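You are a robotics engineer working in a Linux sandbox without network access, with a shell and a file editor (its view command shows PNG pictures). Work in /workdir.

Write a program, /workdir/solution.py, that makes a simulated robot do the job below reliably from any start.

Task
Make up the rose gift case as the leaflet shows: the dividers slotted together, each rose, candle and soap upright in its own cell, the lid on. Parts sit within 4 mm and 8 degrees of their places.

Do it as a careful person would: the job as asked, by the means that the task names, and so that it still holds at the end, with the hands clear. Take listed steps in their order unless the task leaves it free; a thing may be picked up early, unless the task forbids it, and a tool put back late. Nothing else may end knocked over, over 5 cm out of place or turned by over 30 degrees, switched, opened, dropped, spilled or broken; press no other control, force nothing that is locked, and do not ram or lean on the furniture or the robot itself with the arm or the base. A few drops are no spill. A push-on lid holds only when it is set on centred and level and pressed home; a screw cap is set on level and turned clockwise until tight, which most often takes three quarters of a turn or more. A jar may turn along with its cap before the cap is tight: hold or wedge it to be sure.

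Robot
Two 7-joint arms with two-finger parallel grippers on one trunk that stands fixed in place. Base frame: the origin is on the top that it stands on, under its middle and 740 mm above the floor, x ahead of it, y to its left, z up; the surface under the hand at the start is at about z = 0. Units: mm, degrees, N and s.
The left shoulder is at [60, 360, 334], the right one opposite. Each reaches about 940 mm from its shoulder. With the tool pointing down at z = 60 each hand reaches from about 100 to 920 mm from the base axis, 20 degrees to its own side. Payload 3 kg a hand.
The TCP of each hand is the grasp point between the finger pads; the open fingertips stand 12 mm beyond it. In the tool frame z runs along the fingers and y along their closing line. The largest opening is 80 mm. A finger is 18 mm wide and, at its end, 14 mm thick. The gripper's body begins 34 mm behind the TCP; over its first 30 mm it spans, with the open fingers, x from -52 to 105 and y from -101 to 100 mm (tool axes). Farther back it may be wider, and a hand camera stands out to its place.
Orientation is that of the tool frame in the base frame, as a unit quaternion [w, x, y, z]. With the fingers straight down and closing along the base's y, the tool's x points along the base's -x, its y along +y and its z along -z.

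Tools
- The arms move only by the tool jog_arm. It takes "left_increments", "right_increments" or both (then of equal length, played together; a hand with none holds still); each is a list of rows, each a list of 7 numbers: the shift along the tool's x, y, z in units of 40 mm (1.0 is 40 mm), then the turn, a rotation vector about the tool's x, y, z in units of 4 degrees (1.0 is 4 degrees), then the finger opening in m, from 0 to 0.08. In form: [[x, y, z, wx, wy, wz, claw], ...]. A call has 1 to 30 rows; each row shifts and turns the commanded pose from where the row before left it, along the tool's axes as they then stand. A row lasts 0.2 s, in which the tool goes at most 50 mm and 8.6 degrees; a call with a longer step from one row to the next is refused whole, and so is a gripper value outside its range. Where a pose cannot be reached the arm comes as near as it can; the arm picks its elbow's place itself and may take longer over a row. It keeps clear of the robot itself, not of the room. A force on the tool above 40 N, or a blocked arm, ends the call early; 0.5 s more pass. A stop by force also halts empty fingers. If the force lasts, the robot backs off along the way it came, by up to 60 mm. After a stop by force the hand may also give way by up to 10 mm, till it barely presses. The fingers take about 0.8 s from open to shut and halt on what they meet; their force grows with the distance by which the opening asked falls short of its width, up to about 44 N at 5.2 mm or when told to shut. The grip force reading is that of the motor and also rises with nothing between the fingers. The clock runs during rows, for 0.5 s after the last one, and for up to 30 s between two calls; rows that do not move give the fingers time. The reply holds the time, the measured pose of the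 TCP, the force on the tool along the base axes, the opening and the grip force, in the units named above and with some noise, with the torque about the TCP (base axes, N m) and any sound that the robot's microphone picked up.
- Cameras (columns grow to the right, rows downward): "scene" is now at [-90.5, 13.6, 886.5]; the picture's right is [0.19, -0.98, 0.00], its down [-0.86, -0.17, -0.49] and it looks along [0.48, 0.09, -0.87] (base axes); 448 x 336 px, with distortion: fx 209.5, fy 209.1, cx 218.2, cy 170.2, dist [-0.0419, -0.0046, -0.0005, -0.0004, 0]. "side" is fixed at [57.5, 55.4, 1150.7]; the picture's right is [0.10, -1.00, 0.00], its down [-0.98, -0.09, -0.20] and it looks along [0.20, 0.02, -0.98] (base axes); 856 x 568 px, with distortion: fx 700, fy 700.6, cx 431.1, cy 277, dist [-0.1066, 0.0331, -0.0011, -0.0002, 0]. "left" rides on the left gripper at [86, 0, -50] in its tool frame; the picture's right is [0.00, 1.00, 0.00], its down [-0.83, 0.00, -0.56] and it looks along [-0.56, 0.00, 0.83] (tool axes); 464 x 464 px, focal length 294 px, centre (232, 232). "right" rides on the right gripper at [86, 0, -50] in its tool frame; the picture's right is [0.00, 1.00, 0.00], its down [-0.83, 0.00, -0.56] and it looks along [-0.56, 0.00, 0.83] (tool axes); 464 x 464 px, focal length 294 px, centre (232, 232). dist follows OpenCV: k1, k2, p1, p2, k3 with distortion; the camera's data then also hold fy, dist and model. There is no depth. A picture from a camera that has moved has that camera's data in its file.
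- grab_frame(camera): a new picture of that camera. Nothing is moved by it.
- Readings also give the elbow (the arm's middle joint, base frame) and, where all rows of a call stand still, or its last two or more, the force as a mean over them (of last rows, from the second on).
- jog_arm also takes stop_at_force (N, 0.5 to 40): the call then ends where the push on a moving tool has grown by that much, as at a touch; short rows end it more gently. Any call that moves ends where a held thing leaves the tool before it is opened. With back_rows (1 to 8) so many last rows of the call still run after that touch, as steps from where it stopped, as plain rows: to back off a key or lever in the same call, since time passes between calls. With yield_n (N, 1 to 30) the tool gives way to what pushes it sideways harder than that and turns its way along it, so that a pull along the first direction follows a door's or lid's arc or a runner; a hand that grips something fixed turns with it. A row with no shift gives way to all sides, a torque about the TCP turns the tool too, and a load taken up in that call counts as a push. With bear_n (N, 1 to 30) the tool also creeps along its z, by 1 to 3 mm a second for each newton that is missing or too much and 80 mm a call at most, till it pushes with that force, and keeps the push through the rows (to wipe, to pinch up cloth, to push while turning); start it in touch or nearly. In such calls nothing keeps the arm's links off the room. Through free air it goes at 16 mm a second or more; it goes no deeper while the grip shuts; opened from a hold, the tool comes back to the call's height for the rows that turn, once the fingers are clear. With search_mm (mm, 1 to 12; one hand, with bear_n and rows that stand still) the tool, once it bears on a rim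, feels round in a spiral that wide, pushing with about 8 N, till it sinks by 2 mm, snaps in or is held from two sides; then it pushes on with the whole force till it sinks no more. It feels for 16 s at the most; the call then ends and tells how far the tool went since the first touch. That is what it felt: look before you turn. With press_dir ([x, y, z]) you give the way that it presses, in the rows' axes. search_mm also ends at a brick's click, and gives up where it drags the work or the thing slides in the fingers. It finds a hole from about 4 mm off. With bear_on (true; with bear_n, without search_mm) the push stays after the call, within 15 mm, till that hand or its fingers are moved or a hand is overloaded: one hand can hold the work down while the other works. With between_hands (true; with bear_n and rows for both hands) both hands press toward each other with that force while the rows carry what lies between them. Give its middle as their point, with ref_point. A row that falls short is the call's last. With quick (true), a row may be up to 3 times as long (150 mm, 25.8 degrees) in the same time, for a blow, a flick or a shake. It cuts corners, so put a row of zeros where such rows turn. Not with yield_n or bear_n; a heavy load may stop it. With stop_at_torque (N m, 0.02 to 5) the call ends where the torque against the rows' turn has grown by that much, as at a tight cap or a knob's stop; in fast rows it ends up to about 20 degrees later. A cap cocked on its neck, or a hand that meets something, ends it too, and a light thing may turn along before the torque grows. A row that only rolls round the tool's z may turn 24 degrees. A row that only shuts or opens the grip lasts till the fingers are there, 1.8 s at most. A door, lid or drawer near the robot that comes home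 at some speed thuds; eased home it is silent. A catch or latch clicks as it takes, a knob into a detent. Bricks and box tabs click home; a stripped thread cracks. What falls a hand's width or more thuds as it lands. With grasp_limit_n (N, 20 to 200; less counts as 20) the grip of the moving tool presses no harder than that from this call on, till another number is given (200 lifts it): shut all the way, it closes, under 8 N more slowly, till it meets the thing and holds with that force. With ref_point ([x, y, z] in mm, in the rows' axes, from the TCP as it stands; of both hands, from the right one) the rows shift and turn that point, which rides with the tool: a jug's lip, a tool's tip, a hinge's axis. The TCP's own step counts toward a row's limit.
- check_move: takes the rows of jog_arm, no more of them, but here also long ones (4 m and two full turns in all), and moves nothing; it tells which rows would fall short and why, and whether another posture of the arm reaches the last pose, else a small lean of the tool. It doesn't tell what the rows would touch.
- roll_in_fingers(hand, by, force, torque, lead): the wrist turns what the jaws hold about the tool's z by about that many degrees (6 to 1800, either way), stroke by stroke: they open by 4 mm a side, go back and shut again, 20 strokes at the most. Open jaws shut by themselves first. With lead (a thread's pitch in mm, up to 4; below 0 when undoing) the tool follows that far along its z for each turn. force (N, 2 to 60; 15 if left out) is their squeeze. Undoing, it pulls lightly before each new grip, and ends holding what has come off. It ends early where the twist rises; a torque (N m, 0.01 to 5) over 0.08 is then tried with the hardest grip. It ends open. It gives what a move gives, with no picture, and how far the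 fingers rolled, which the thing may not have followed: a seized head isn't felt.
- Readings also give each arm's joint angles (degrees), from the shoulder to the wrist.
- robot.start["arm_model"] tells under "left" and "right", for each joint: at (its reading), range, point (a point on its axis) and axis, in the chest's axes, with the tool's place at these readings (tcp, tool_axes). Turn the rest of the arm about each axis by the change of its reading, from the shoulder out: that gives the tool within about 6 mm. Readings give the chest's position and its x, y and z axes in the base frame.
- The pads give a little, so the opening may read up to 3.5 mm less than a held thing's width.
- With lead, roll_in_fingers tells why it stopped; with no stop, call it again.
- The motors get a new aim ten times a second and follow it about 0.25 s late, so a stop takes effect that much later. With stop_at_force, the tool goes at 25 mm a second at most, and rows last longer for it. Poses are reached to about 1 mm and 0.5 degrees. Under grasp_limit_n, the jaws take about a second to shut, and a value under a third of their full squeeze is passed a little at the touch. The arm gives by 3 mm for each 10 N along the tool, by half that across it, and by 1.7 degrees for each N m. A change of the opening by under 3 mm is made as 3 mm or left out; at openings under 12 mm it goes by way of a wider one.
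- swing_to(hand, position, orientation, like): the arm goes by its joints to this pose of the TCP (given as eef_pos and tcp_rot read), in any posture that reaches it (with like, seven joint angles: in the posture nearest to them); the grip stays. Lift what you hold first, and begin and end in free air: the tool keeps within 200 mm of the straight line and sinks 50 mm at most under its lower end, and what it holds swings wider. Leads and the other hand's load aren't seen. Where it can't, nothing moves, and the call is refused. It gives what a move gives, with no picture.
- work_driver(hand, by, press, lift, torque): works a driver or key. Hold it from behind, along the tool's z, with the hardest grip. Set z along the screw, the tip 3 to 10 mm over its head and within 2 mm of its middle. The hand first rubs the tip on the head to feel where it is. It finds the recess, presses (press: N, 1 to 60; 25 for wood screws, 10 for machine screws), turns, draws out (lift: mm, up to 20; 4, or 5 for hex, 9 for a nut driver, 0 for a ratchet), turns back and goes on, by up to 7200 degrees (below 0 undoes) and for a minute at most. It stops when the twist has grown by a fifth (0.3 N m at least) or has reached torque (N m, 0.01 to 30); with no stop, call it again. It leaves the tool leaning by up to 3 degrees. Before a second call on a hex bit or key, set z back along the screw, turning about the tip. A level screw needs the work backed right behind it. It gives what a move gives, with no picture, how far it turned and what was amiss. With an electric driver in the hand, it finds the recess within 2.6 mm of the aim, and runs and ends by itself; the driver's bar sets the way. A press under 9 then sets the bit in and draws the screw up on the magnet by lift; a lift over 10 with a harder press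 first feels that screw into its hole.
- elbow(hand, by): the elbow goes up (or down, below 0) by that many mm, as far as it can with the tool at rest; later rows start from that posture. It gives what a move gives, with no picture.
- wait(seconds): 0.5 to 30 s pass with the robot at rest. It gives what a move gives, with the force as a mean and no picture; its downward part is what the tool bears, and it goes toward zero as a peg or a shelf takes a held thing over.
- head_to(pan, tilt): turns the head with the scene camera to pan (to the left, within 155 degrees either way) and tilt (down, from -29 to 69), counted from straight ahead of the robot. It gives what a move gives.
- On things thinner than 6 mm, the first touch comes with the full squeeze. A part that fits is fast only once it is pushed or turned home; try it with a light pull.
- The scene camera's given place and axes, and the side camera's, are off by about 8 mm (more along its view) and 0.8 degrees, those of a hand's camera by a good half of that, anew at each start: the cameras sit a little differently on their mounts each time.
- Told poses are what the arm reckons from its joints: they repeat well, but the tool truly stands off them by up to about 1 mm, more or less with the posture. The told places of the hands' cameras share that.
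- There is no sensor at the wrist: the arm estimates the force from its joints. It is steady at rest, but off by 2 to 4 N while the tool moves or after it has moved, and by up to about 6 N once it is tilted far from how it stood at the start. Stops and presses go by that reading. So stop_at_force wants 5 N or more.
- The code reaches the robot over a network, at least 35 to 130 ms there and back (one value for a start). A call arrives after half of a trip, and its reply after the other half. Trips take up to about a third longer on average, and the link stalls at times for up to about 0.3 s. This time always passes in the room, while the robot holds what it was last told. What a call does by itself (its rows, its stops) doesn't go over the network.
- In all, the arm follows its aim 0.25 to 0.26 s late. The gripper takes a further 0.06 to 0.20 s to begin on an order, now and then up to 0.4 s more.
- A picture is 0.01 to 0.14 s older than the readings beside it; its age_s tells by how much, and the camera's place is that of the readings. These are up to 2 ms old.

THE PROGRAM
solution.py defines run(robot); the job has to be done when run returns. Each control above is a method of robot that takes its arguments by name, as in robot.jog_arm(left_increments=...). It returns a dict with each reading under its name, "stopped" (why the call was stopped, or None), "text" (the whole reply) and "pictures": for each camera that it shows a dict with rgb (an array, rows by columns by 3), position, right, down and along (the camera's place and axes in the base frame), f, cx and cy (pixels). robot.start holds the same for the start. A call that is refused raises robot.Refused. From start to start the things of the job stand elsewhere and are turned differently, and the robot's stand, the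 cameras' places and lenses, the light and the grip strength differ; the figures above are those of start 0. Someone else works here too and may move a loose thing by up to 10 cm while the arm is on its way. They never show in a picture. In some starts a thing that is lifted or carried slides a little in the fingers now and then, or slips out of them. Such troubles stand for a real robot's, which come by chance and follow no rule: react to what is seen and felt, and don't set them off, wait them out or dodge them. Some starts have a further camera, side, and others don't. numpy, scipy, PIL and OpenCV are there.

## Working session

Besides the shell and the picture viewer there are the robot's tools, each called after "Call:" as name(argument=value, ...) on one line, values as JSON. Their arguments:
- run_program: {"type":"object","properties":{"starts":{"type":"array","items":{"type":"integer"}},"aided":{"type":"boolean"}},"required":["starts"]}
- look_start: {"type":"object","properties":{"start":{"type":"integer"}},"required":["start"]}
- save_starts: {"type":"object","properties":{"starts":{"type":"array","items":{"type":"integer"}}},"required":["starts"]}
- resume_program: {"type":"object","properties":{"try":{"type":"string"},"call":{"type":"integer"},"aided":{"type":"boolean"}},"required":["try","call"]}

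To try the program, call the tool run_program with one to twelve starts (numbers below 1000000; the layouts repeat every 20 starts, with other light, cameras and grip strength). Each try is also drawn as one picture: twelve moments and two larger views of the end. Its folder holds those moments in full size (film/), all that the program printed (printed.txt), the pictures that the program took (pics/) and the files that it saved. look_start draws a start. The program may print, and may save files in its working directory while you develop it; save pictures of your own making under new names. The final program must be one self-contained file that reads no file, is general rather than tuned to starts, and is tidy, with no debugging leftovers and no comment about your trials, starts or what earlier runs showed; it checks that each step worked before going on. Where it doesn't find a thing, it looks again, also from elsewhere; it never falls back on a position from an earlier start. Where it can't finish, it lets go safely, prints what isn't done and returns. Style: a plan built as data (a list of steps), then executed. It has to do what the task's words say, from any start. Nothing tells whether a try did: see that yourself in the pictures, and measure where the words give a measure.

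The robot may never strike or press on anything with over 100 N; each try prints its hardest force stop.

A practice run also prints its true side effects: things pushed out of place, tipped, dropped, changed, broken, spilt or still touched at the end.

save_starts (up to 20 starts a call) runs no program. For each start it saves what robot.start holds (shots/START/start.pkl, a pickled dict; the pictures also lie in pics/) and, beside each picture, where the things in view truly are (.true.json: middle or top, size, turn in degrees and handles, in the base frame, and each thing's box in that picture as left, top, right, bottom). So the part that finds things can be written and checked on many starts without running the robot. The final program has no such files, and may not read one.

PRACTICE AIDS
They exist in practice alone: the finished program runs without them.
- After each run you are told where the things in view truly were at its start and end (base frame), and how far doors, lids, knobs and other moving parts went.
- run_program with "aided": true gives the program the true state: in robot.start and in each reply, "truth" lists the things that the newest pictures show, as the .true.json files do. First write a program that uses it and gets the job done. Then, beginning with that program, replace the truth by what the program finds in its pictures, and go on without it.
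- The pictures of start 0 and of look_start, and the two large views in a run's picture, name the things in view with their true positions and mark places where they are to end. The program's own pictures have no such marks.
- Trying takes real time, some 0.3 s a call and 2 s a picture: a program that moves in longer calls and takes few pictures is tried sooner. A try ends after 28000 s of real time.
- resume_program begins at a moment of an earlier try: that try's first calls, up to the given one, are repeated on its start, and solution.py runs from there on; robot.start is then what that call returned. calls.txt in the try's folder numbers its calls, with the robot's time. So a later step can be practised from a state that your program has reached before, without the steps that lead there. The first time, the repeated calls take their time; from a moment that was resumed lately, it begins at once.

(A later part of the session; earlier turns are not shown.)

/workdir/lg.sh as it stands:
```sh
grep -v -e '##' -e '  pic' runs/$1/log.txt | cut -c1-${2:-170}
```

View /workdir/v/a.png

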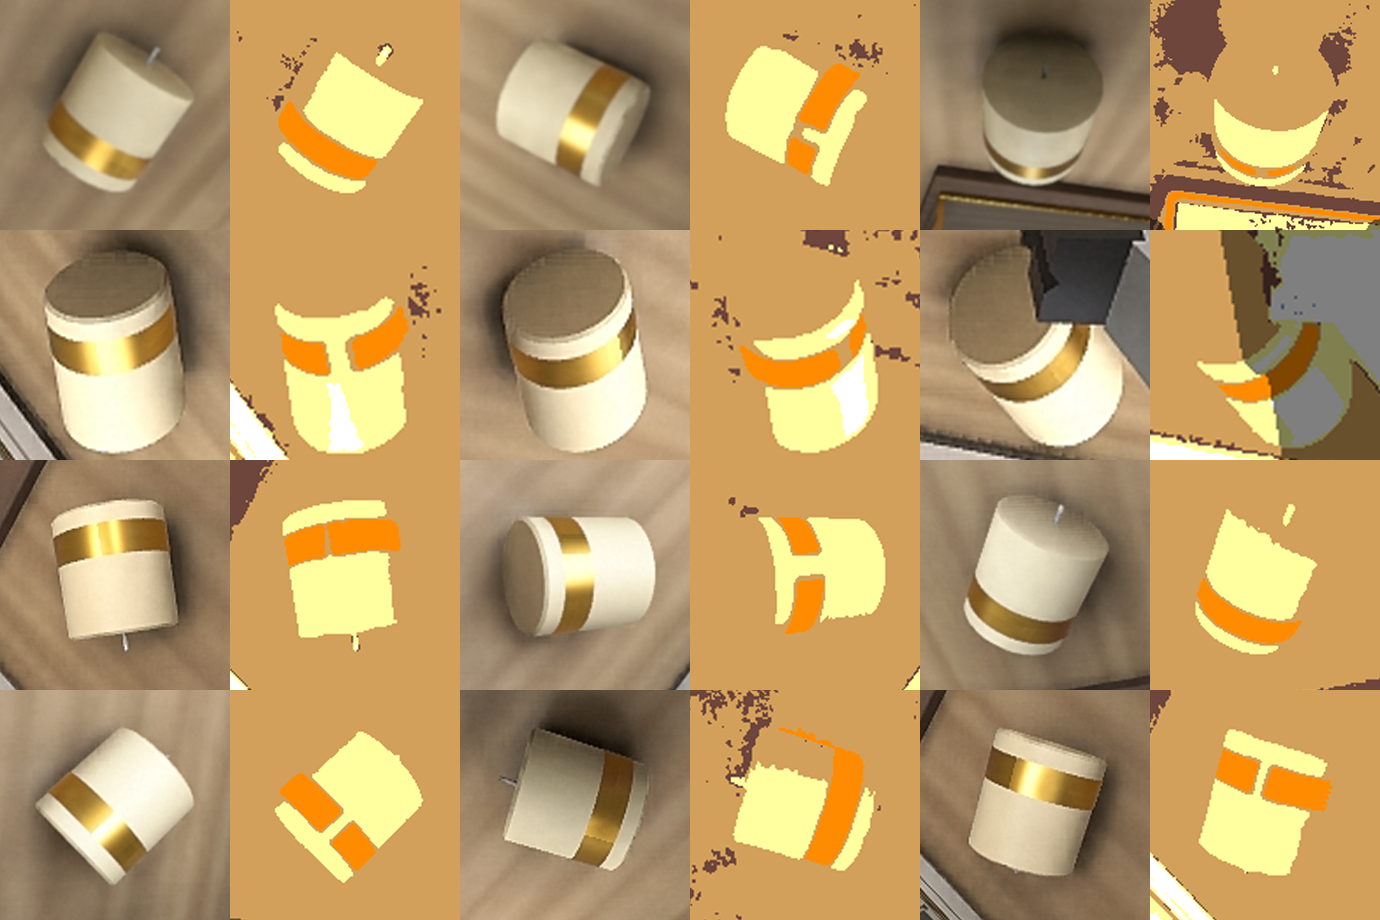

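```bash
cd /workdir && sh lg.sh 019_start16 200 | sed -n '/===== white rose/,$p' | grep -v "^case" | cut -c1-170
```

```text
===== white rose at (0, 0)
  state 9 call 382 
found [('red rose', 333.0, -318.0, 28.0, 0), ('red rose', 439.0, -289.0, 28.0, 0), ('white rose', 515.0, -376.0, 23.0, 74)]
closely [ 514.1 -376.9   19.4] 85.35 [ 0.  -1.   0.1]
choose 3 []
choose 42 [('r', 94), ('r', 36), ('r', 48)]
choose 8 [('r', 107), ('r', 101), ('r', 100)]
hold right lid [ 491.7 -550.1    0.5] [ 0.   0.  71.5] 180.0 -0.0 [ -19.5    8.    -4.   143.2    0.3   28.9 -120. ]
lid [ 0.5  1.4 -1.   0.1  0.6 -0.2] [0.8 0.2 0.5 0.8] [142 312  52 235]
gripped 21.5
put down at [415.5 350.4  71.7] 179.9
left 8.1
===== white rose at (0, 0)
  state 10 call 416 
found [('red rose', 333.0, -318.0, 28.0, 0), ('red rose', 439.0, -289.0, 28.0, 0), ('white rose', 515.0, -377.0, 23.0, 74)]
closely [ 514.1 -376.7   18.9] 85.35 [ 0.  -1.   0.1]
choose 41 [('r', 80), ('r', 69), ('r', 74)]
hold right white rose [ 514.1 -376.7   18.9] [ 0.  0. 28.] 125.0 -89.2 [  -5.1   19.    -7.3  136.6   49.5   44.  -145.3]
round (array([-0.1, -0.2, -0.2]), np.float64(1.3601865427795476), np.float32(0.92842))
gripped 40.0
put down at [ 515.  -450.1   28.4] 124.73
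left 2.2
===== white rose at (0, 0)
  state 11 call 449 
found [('red rose', 332.0, -317.0, 28.0, 0), ('white rose', 514.0, -454.0, 20.0, 0)]
choose 72 [('r', 115), ('r', 114), ('r', 115)]
hold right white rose [ 513.7 -454.4   20. ] [ 0.  0. 39.] 180.0 180.0 [-12.9  12.1   1.1 144.5  -0.6  23.4 -11.3]
round (array([ 0.1,  0.1, -1. ]), np.float64(0.8629177550141636), np.float32(0.9390989))
gripped 39.2
INJECTED at [ 490.1 -381.3  134. ] 0.08
TROUBLE injected drop 
===== white rose at (0, 0)
  state 12 call 471 
===== white rose at (0, 0)
  state 13 call 478 
found [('red rose', 438.0, -287.0, 28.0, 0), ('white rose', 516.0, -431.0, 20.0, 0)]
closely [ 515.5 -431.1   20. ] 0.0 [0. 0. 1.]
choose 72 [('r', 119), ('r', 118), ('r', 119)]
hold right white rose [ 515.5 -431.1   20. ] [ 0.  0. 39.] 180.0 180.0 [-21.3  12.1  11.5 144.8  -6.1  23.4  -4.5]
round (array([ 0.2, -0.3, -0.5]), np.float64(0.8670058220707881), np.float32(0.9309429))
gripped 39.6
lowered [-0.6 -1.8  0.1] [-0.3  0.3 -0.1]
in cell white rose [0.  0.4] 0.32 0.99
offset 0.4
===== red rose at (1, 1)
  state 14 call 518 
found [('red rose', 333.0, -318.0, 28.0, 0), ('red rose', 386.0, -117.0, 27.0, 15), ('red rose', 438.0, -289.0, 28.0, 0), ('red rose', 432.0, -195.0, 28.0, 0)]
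choose 216 [('r', 111), ('r', 111), ('r', 110), ('l', 76), ('l', 76), ('l', 76)]
hold right red rose [ 432.2 -194.5   28. ] [ 0.  0. 39.] 180.0 -150.0 [ 24.    4.2   0.  154.9  -0.   20.9  -6. ]
round (array([ 0.2, -0.5,  0.1]), np.float64(0.5536841712981744), np.float32(0.94324374))
gripped 39.2
lowered [-0.8  0.1  2.2] [-0.  -0.2  0.1]
in cell red rose [-0.8  0.8] 0.69 0.92
offset 1.13
===== red rose at (1, -1)
  state 15 call 551 
found [('red rose', 333.0, -319.0, 28.0, 0), ('red rose', 385.0, -117.0, 25.0, 19), ('red rose', 438.0, -290.0, 28.0, 0)]
choose 144 [('r', 105), ('r', 105), ('r', 105), ('l', 100), ('l', 100), ('l', 100)]
hold right red rose [ 438.  -289.7   28. ] [ 0.  0. 39.] 180.0 -120.0 [ 13.4   1.3  -2.8 159.    0.2  19.6 -49.6]
round (array([0.2, 0.2, 0.3]), np.float64(0.7811971913063198), np.float32(0.9180913))
gripped 39.6
lowered [-2.7 -2.3  1.5] [-0.  -0.1  0. ]
in cell red rose [-0.4  0.4] 0.68 0.91
offset 0.57
===== red rose at (-1, 1)
  state 16 call 583 
found [('red rose', 333.0, -318.0, 28.0, 0), ('red rose', 386.0, -118.0, 28.0, 0)]
choose 144 [('r', 110), ('r', 110), ('r', 110), ('l', 101), ('l', 101), ('l', 101)]
hold right red rose [ 386.1 -118.1   28. ] [ 0.  0. 39.] 180.0 -135.0 [ 41.2   4.   -4.4 155.1   0.9  20.9  -9. ]
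round (array([ 0.2, -1.1,  0.2]), np.float64(0.7159153471149118), np.float32(0.9407783))
gripped 39.2
lowered [-1.1 -2.3  0.6] [ 0.5  0.2 -0.3]
in cell red rose [0.  0.4] 0.68 0.88
offset 0.4
===== red rose at (-1, -1)
  state 17 call 618 
found [('red rose', 333.0, -319.0, 28.0, 0)]
choose 72 [('r', 24), ('r', 24), ('r', 24), ('l', 99), ('l', 99), ('l', 99)]
hold left red rose [ 332.7 -318.5   28. ] [ 0.  0. 39.] 180.0 105.0 [ 59.5  48.4  11.4  80.1 -10.7  52.5  -1.3]
round (array([ 0.3,  0.2, -0.3]), np.float64(0.8272898559570185), np.float32(0.906989))
gripped 40.0
INJECTED at [398.6 -30.2 104.1] 0.66
TROUBLE injected drop 
===== red rose at (-1, -1)
  state 18 call 646 
===== red rose at (-1, -1)
  state 19 call 654 
found [('red rose', 370.0, -82.0, 20.0, 0)]
closely [370.7 -81.5  20. ] 0.0 [0. 0. 1.]
choose 42 [('r', 98), ('r', 95), ('r', 93), ('l', 120), ('l', 119), ('l', 119)]
hold left red rose [370.7 -81.5  20. ] [ 0.  0. 39.] 180.0 90.0 [ 56.1  21.   -1.2 129.5   0.9  29.5 -35.8]
round (array([-0. , -0.1,  1.5]), np.float64(0.8647508031942159), np.float32(0.9083192))
gripped 39.2
lowered [ 0.4 -0.9  0.7] [-0.1 -0.4  0.6]
in cell red rose [-0.8  0.8] 0.69 0.92
offset 1.13
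===== lid
  state 20 call 694 
in cell candle [-0.4  0. ] 0.84 1.0
offset 0.4
in cell candle [ 0.  -1.2] 0.85 1.0
offset 1.2
in cell soap [ 0.  -0.4] 0.71 1.0
offset 0.4
in cell soap [-2.   0.4] 0.72 1.0
offset 2.04
in cell white rose [0.4 0.4] 0.36 1.0
offset 0.57
in cell red rose [-1.2  1.2] 0.68 0.92
offset 1.7
in cell red rose [-0.8  0.4] 0.69 0.92
offset 0.89
in cell red rose [-0.4  0.4] 0.68 0.92
offset 0.57
in cell red rose [-0.8  0.8] 0.69 0.92
offset 1.13
lid [413.6 350.6   7.5] 0.06 711 736
found [('lid', 414.0, 351.0, 8.0, 0)]
choose 8 [('r', 100), ('r', 107), ('r', 105), ('l', 96), ('l', 94), ('l', 93)]
hold right lid [413.6 350.6   7.5] [ 0.   0.  71.5] 180.0 -45.0 [60.1 62.2  7.  49.4 -6.6 68.6 59. ]
lid [ 0.  -0.   0.  -0.2 -0.2  0. ] [1.  1.  0.9] [368 368 260]
gripped 21.5
INJECTED at [351.   55.5 144.3] 0.83
TROUBLE injected drop 
===== lid
  state 21 call 754 
lid [362.6  78.   29.3] 12.11 565 642
===== lid
  state 22 call 762 
choose 8 [('r', 123), ('r', 116), ('r', 112), ('l', 86), ('l', 83), ('l', 83)]
hold right lid [362.6  78.   29.3] [ 0.   0.  71.5] 180.0 -45.0 [ 49.1  20.5   5.3 116.2   0.8  55.3  18.8]
gripped 21.5
put down at [ 439.8 -274.4   71.8] 179.66
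left 6.6
===== lid
  state 23 call 778 
in cell candle [-0.4  0. ] 0.78 1.0
offset 0.4
in cell candle [ 0.4 -1.2] 0.8 1.0
offset 1.26
in cell soap [ 0.4 -0.4] 0.68 1.0
offset 0.57
in cell soap [-1.6  0.4] 0.72 1.0
offset 1.65
in cell white rose [0.  1.2] 0.32 1.0
offset 1.2
in cell red rose [-1.2  0.8] 0.69 0.91
offset 1.44
in cell red rose [-0.4  0.4] 0.69 0.91
offset 0.57
in cell red rose [0.  0.4] 0.68 0.89
offset 0.4
in cell red rose [-4.4 -0.4] 0.5 1.0
offset 4.42
TROUBLE the red rose is off its place 
===== red rose at (-1, -1)
  state 24 call 814 
choose 18 [('r', 64), ('r', 60), ('r', 56), ('l', 8), ('l', 9), ('l', 8)]
hold right red rose [405.7 -10.9  25.5] [ 0.  0. 39.] 180.0 104.97 [ 47.4  14.5  -2.  139.2   1.1  26.3  29.5]
gripped 40.3
TROUBLE the red rose has slipped out 
===== red rose at (-1, -1)
  state 25 call 826 
in the case red rose 1.02 [406.2  -2.   22.9] 77.54
===== red rose at (-1, -1)
  state 26 call 848 
choose 10 []
choose 22 []
choose 10 [('r', 16), ('r', -30), ('r', 6), ('l', 19), ('l', 11), ('l', 8)]
hold left red rose [406.2  -2.   22.9] [-1.6 21.  24.7] 102.46 151.15 [ 41.9  15.7   4.1 137.4  -2.4  27.  -12. ]
TROUBLE the fingers met something on their way to the red rose 
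===== red rose at (-1, -1)
  state 27 call 858 
in the case red rose 0.98 [405.7  -1.6  24.5] 75.92
===== red rose at (-1, -1)
  state 28 call 881 
choose 8 []
choose 18 []
choose 8 [('r', 30), ('r', 26), ('r', -23), ('l', 40), ('l', 39), ('l', 27)]
hold left red rose [405.7  -1.6  24.5] [-1.1 19.4 24.9] 104.08 150.45 [ 49.9  15.6  -3.4 137.5   2.   27.  -15.2]
TROUBLE the fingers met something on their way to the red rose 
===== red rose at (-1, -1)
  state 29 call 888 
in the case red rose 1.0 [406.   -2.2  23.6] 79.89
===== red rose at (-1, -1)
  state 30 call 914 
choose 8 []
choose 18 []
choose 8 [('r', 19), ('r', 18), ('r', 17), ('l', 47), ('l', 43), ('l', 43)]
hold left red rose [406.   -2.2  23.6] [-1.8 20.5 23.7] 100.11 -28.62 [  41.9   15.6    4.1  137.4   -2.4   27.  -192. ]
TROUBLE the fingers met something on their way to the red rose 
===== red rose at (-1, -1)
  state 31 call 923 
in the case red rose 1.01 [405.4  -1.1  24.3] 76.76
===== red rose at (-1, -1)
  state 32 call 946 
choose 8 []
choose 18 []
choose 8 [('r', 20), ('r', 14), ('r', 2), ('l', 1), ('l', 9), ('l', 7)]
hold right red rose [405.4  -1.1  24.3] [-1.6 19.6 24.6] 103.24 -160.41 [ 41.4  15.4   4.4 137.9  -2.6  26.8 -12.1]
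gripped 42.9
TROUBLE the right arm stopped in row 2 (right hand): the held thing left the tool; the commanded pose is now the measured one 
===== red rose at (-1, -1)
  state 33 call 960 
in the case red rose 0.96 [397.   -0.8  24.3] 81.42
===== red rose at (-1, -1)
  state 34 call 983 
choose 2 []
choose 16 []
choose 2 [('r', 9), ('r', -8), ('l', -5), ('l', -12)]
hold right red rose [397.   -0.8  24.3] [-0.1 20.  23. ] 98.58 -9.09 [ 43.3  14.7   3.3 139.   -1.9  26.4 -86.8]
gripped 41.1
TROUBLE the red rose has slipped out 
===== red rose at (-1, -1)
  state 35 call 998 
in the case red rose 0.99 [405.7   4.   23.1] 81.9
===== red rose at (-1, -1)
  state 36 call 1019 
choose 4 []
choose 16 []
choose 4 [('r', 25), ('r', 21), ('r', 0), ('l', -3), ('l', -26), ('l', -18)]
hold right red rose [405.7   4.   23.1] [-0.1 21.2 23. ] 98.1 12.87 [  42.4   15.8    3.8  137.1   -2.3   27.1 -191.9]
gripped 35.9
TROUBLE the right arm stopped in row 2 (right hand): the held thing left the tool; the commanded pose is now the measured one 
===== red rose at (-1, -1)
  state 37 call 1029 
in the case red rose 0.95 [398.5   2.6  24. ] 76.86
===== red rose at (-1, -1)
  state 38 call 1052 
choose 6 []
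choose 24 []
choose 6 [('r', 15), ('r', 12), ('r', 10), ('l', 1), ('l', 7), ('l', -15)]
hold right red rose [398.5   2.6  24. ] [ 0.4 19.9 24.7] 103.14 -165.41 [ 43.7  15.1   3.1 138.3  -1.8  26.7   3.2]
gripped 42.9
TROUBLE the red rose has slipped out 
===== red rose at (-1, -1)
  state 39 call 1063 
in the case red rose 0.97 [390.9   7.3  25.6] 73.4
===== red rose at (-1, -1)
  state 40 call 1097 
choose 2 []
choose 12 []
choose 2 [('r', 18), ('r', 18), ('l', 27), ('l', -13)]
hold left red rose [390.9   7.3  25.6] [-0.4 18.1 25.4] 106.6 25.98 [ 43.2  13.6   3.3 140.8  -1.8  25.7 -71.9]
gripped 37.4
TROUBLE the left arm stopped in row 2 (left hand): the held thing left the tool; the commanded pose is now the measured one 
cpu 400.26
```

```bash
cd /workdir && sh lg.sh 019_start17 200 | sed -n '/===== short divider at (-0.5/,$p' | grep -v "^case" | cut -c1-170 | awk '/===== white/{skip=1} /===== lid/{skip=0} !skip' | grep -v "^in cell\|^offset [01]"
```

```text
===== short divider at (-0.5, 0)
  state 3 call 175 
found [('short divider', 230.0, -229.0, 21.0, 0), ('red rose', 341.0, -331.0, 28.0, 0), ('red rose', 402.0, -151.0, 28.0, 0), ('red rose', 406.0, -229.0, 26.0, 16), ('can
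choose 88 [('r', 46), ('r', 43), ('r', 41), ('l', 119), ('l', 123), ('l', 115)]
hold left short divider [ 230.4 -228.5   21. ] [45. -0. 24.] 180.0 -0.0 [ 63.6  25.8   8.7 123.   -7.2  31.7 -12.3]
divider [ 0.   0.4 -0. ] 81 81 -0.5
gripped 2.4
shift 2.7
lowered [ 2.1 -0.3  1.8] [-1.2 -0.2 15.7]
lowered [ 1.6 -0.4  1.8] [ 2.1 -0.  14.9]
lowered [ 1.4 -1.   1.7] [-0.7 -0.  15.3]
TROUBLE the short divider does not go in 
===== short divider at (-0.5, 0)
  state 4 call 211 
put down at [514.9 567.1  23.5] 179.92
left 6.4
found [('short divider', 514.0, 523.0, 13.0, 0)]
choose 55 [('l', 121), ('l', 122), ('l', 118)]
hold left short divider [513.8 522.5  13. ] [12. -0. 24.] 180.0 -0.0 [ -20.8   17.    -0.2  139.9    0.2   23.1 -110.9]
divider [ 0.   0.7 -0. ] 68 68 -2.9
gripped 2.4
shift 0.5
lowered [ 1.3 -1.2  1.1] [-0.3  0.1 -0.4]
sunk [ 0.  -0.3 -0.4] [0.  0.2 0.1] [1. 1.] [77 77]
===== candle at (1, 0)
  state 5 call 256 
found [('red rose', 341.0, -331.0, 28.0, 0), ('red rose', 404.0, -151.0, 28.0, 0), ('red rose', 403.0, -229.0, 28.0, 0), ('soap', 493.0, -139.0, 28.0, 0), ('soap', 497.0,
choose 72 [('r', -3), ('r', -4), ('r', -4), ('l', 107), ('l', 107), ('l', 107)]
hold left candle [ 330.4 -228.9   28. ] [ 0.  0. 39.] 180.0 120.0 [ 59.8  34.2   5.9 104.9  -5.   41.2   8.5]
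round (array([-0.3,  0.1, -0.2]), np.float64(0.743677185985816), np.float32(0.7440091))
gripped 36.7
lowered [ 2.1 -1.4  1.1] [-0.4 -0.5  0.4]
===== candle at (-1, 0)
  state 6 call 290 
found [('red rose', 403.0, -229.0, 28.0, 0), ('red rose', 403.0, -151.0, 28.0, 0), ('soap', 492.0, -140.0, 28.0, 0), ('soap', 497.0, -220.0, 28.0, 0), ('candle', 418.0, -
closely [419.  -92.2  24.4] 16.93 [-0.   0.3  1. ]
choose 72 [('r', 90), ('r', 90), ('r', 90), ('l', 111), ('l', 111), ('l', 111)]
hold left candle [419.  -92.2  24.4] [ 0.  0. 39.] 180.0 75.0 [ 25.7  23.8  23.4 133.1   8.6  12.1 -66.9]
round (array([ 0. ,  0.1, -0.2]), np.float64(0.3519717725168725), np.float32(0.64633))
gripped 37.1
lowered [3.  1.3 0.1] [-0.4 -0.1  0.2]
===== soap at (0, 1)
  state 7 call 333 
found [('red rose', 403.0, -230.0, 28.0, 0), ('red rose', 404.0, -151.0, 28.0, 0), ('red rose', 488.0, -294.0, 28.0, 0), ('soap', 492.0, -141.0, 28.0, 0), ('soap', 497.0,
choose 78 [('r', 111), ('r', 110), ('r', 110), ('l', 100), ('l', 100), ('l', 100)]
hold right soap [ 492.1 -141.4   28. ] [ 0.  0. 39.] 180.0 -150.0 [ 23.2  13.3   3.4 140.6  -1.8  26.1  -1.9]
round (array([-0.2,  0.5,  0.7]), np.float64(0.4850461640133048), np.float32(0.98274225))
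gripped 40.1
INJECTED at hover [ 5.7  5.1 -0. ]
TROUBLE injected drop 
===== soap at (0, 1)
  state 8 call 359 
in the case soap 0.67 [325.1  52.1  26.9] 11.22
===== soap at (0, 1)
  state 9 call 382 
choose 24 [('r', 23), ('r', 24), ('r', 19), ('l', 45), ('l', 46), ('l', 43)]
hold left soap [325.1  52.1  26.9] [-2.1 -2.7 37.3] 168.78 61.09 [ 41.    4.5   7.9 155.1  -1.8  20.5 -69.5]
gripped 39.8
TROUBLE the left arm stopped in row 4 (left hand): the held thing left the tool; the commanded pose is now the measured one 
===== soap at (0, 1)
  state 10 call 394 
in the case soap 0.74 [321.   46.7  27. ] 1.56
===== soap at (0, 1)
  state 11 call 417 
choose 24 [('r', 40), ('r', 24), ('r', 25), ('l', 20), ('l', 18), ('l', 23)]
hold right soap [321.   46.7  27. ] [-0.5  0.1 37.5] 178.44 -150.01 [ 54.5  13.5   2.6 140.8  -1.4  25.7  28.3]
gripped 40.1
put down at [ 390.6 -474.8   37.1] 178.5
left 2.6
===== soap at (0, 1)
  state 12 call 437 
found [('red rose', 403.0, -230.0, 28.0, 0), ('red rose', 403.0, -151.0, 28.0, 0), ('red rose', 488.0, -294.0, 28.0, 0), ('soap', 496.0, -220.0, 28.0, 0), ('white rose', 
closely [ 496.7 -221.    28. ] 0.0 [0. 0. 1.]
choose 51 [('r', 57), ('r', 84), ('r', 95), ('l', 87), ('l', 87), ('l', 84)]
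hold right soap [ 496.7 -221.    28. ] [ 0.  0. 39.] 180.0 180.0 [ 67.2  15.5 -45.9 144.5  25.1  26.8  -0.3]
round (array([0. , 0.2, 0.6]), np.float64(0.7024824181062659), np.float32(0.9801575))
gripped 40.1
TROUBLE the right arm stopped in row 5 (right hand): the held thing left the tool; the commanded pose is now the measured one 
===== soap at (0, 1)
  state 13 call 465 
===== soap at (0, 1)
  state 14 call 473 
found [('red rose', 340.0, -331.0, 28.0, 0), ('soap', 389.0, -474.0, 20.0, 0), ('white rose', 469.0, -382.0, 22.0, 78)]
closely [ 389.  -473.9   20. ] 0.0 [0. 0. 1.]
choose 72 [('r', 49), ('r', 47), ('r', 46)]
hold right soap [ 389.  -473.9   20. ] [ 0.   0.  40.5] 170.0 120.0 [ 67.7  13.9 -83.2 157.2  38.3  34.9   9.6]
round (array([ 0.2, -0.1,  1.3]), np.float64(0.8265047310563736), np.float32(0.9736888))
gripped 39.8
lowered [-0.9  1.1 -0.5] [-0.6 -0.2 -0.1]
===== soap at (0, -1)
  state 15 call 512 
found [('red rose', 402.0, -231.0, 28.0, 0), ('red rose', 488.0, -295.0, 28.0, 0), ('red rose', 402.0, -153.0, 28.0, 0), ('soap', 459.0, -164.0, 28.0, 0)]
closely [ 459.  -164.5   28. ] 0.0 [0. 0. 1.]
choose 45 [('r', 111), ('r', 111), ('r', 111), ('l', 101), ('l', 101), ('l', 98)]
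hold right soap [ 459.  -164.5   28. ] [ 0.  0. 39.] 180.0 180.0 [ 29.8   8.5  -3.4 148.2   1.3  23.3  25.2]
round (array([0. , 0.1, 0.9]), np.float64(0.503645989760579), np.float32(0.98184973))
gripped 40.1
INJECTED at hover [ 2.2  6.8 -0. ]
TROUBLE injected drop 
===== soap at (0, -1)
  state 16 call 539 
===== soap at (0, -1)
  state 17 call 546 
found [('red rose', 402.0, -230.0, 28.0, 0), ('red rose', 402.0, -152.0, 28.0, 0), ('red rose', 488.0, -295.0, 28.0, 0), ('soap', 461.0, -158.0, 28.0, 0)]
closely [ 461.  -158.2   28. ] 0.0 [0. 0. 1.]
choose 45 [('r', 117), ('r', 116), ('r', 117), ('l', 99), ('l', 99), ('l', 98)]
hold right soap [ 461.  -158.2   28. ] [ 0.  0. 39.] 180.0 150.0 [ 31.4   9.1  -4.4 147.4   1.7  23.6  55.5]
round (array([0.2, 0.1, 1.2]), np.float64(0.6798443939470555), np.float32(0.9730956))
gripped 40.1
lowered [-2.3 -0.7  1.5] [ 0.1 -0.2 -0.2]
===== lid
  state 24 call 797 
lid [386.8 354.5   6.2] 0.33 685 736
found [('lid', 387.0, 355.0, 6.0, 0)]
choose 8 [('r', 108), ('r', 107), ('r', 106), ('l', 78), ('l', 78), ('l', 79)]
hold right lid [386.8 354.5   6.2] [ 0.   0.  71.5] 180.0 135.0 [66.2 58.4 -1.4 56.3  1.3 65.1  4. ]
lid [-0.4 -0.1  0.6 -0.2 -0.1 -0.1] [0.9 0.9 0.9] [368 368 256]
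gripped 21.8
INJECTED at [375.7  55.  145. ] 0.79
TROUBLE injected drop 
===== lid
  state 25 call 856 
lid [372.8  79.3  26.6] 11.02 538 615
===== lid
  state 26 call 864 
choose 8 [('r', 111), ('r', 110), ('r', 108), ('l', 95), ('l', 92), ('l', 95)]
hold right lid [372.8  79.3  26.6] [ 0.   0.  71.5] 180.0 135.0 [ 65.5  19.3  -8.  119.2  -5.7  50.3   9. ]
gripped 21.8
put down at [ 465.2 -300.4   71.4] 179.66
left 6.6
===== lid
  state 27 call 881 
offset 6.0
TROUBLE the red rose is off its place 
===== red rose at (-1, -1)
  state 28 call 918 
choose 14 [('r', 63), ('r', 62), ('r', 62), ('l', 100), ('l', 99), ('l', 97)]
hold left red rose [433.3  -3.3  25.5] [ 0.  0. 39.] 180.0 37.75 [ 44.5  18.   -0.3 133.4   0.2  28.7  -0.9]
gripped 39.8
put down at [ 364.8 -149.5   46.6] 179.84
left 0.7
===== red rose at (-1, -1)
  state 29 call 937 
lid [ 464.2 -298.3    5.5] 3.39 397 488
found [('lid', 464.0, -298.0, 5.0, 3), ('red rose', 364.0, -149.0, 28.0, 0)]
choose 72 [('r', 104), ('r', 100), ('r', 97), ('l', 113), ('l', 112), ('l', 111)]
hold left red rose [ 364.2 -149.4   28. ] [ 0.  0. 39.] 180.0 135.0 [ 67.1  26.9  -7.9 117.9   6.1  35.6  10. ]
round (array([-0.1, -0. , -1.2]), np.float64(0.76559077514099), np.float32(0.93054724))
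gripped 39.4
lowered [1.3 0.7 1.3] [-0.1  0.1  0.2]
===== lid
  state 30 call 970 
offset 2.0
lid [ 463.7 -300.2    5.2] 3.68 595 736
found [('lid', 464.0, -300.0, 5.0, 4)]
choose 8 [('r', 116), ('r', 115), ('r', 114), ('l', 107), ('l', 106), ('l', 97)]
hold right lid [ 463.7 -300.2    5.2] [ 0.   0.  71.5] 180.0 135.0 [-26.8   0.   34.  152.6   6.   29.7  -5.9]
lid [ 0.  -0.2  0.3 -0.   0.   0. ] [0.9 0.7 0.8] [368 368 255]
gripped 21.8
lowered [-1.7  0.5 -3.3] [-0.1  0.5 -0.9]
lid on [0.  0.3 0.1] [0.  0.3 0.4] [0.7 0.7]
cpu 208.91
```

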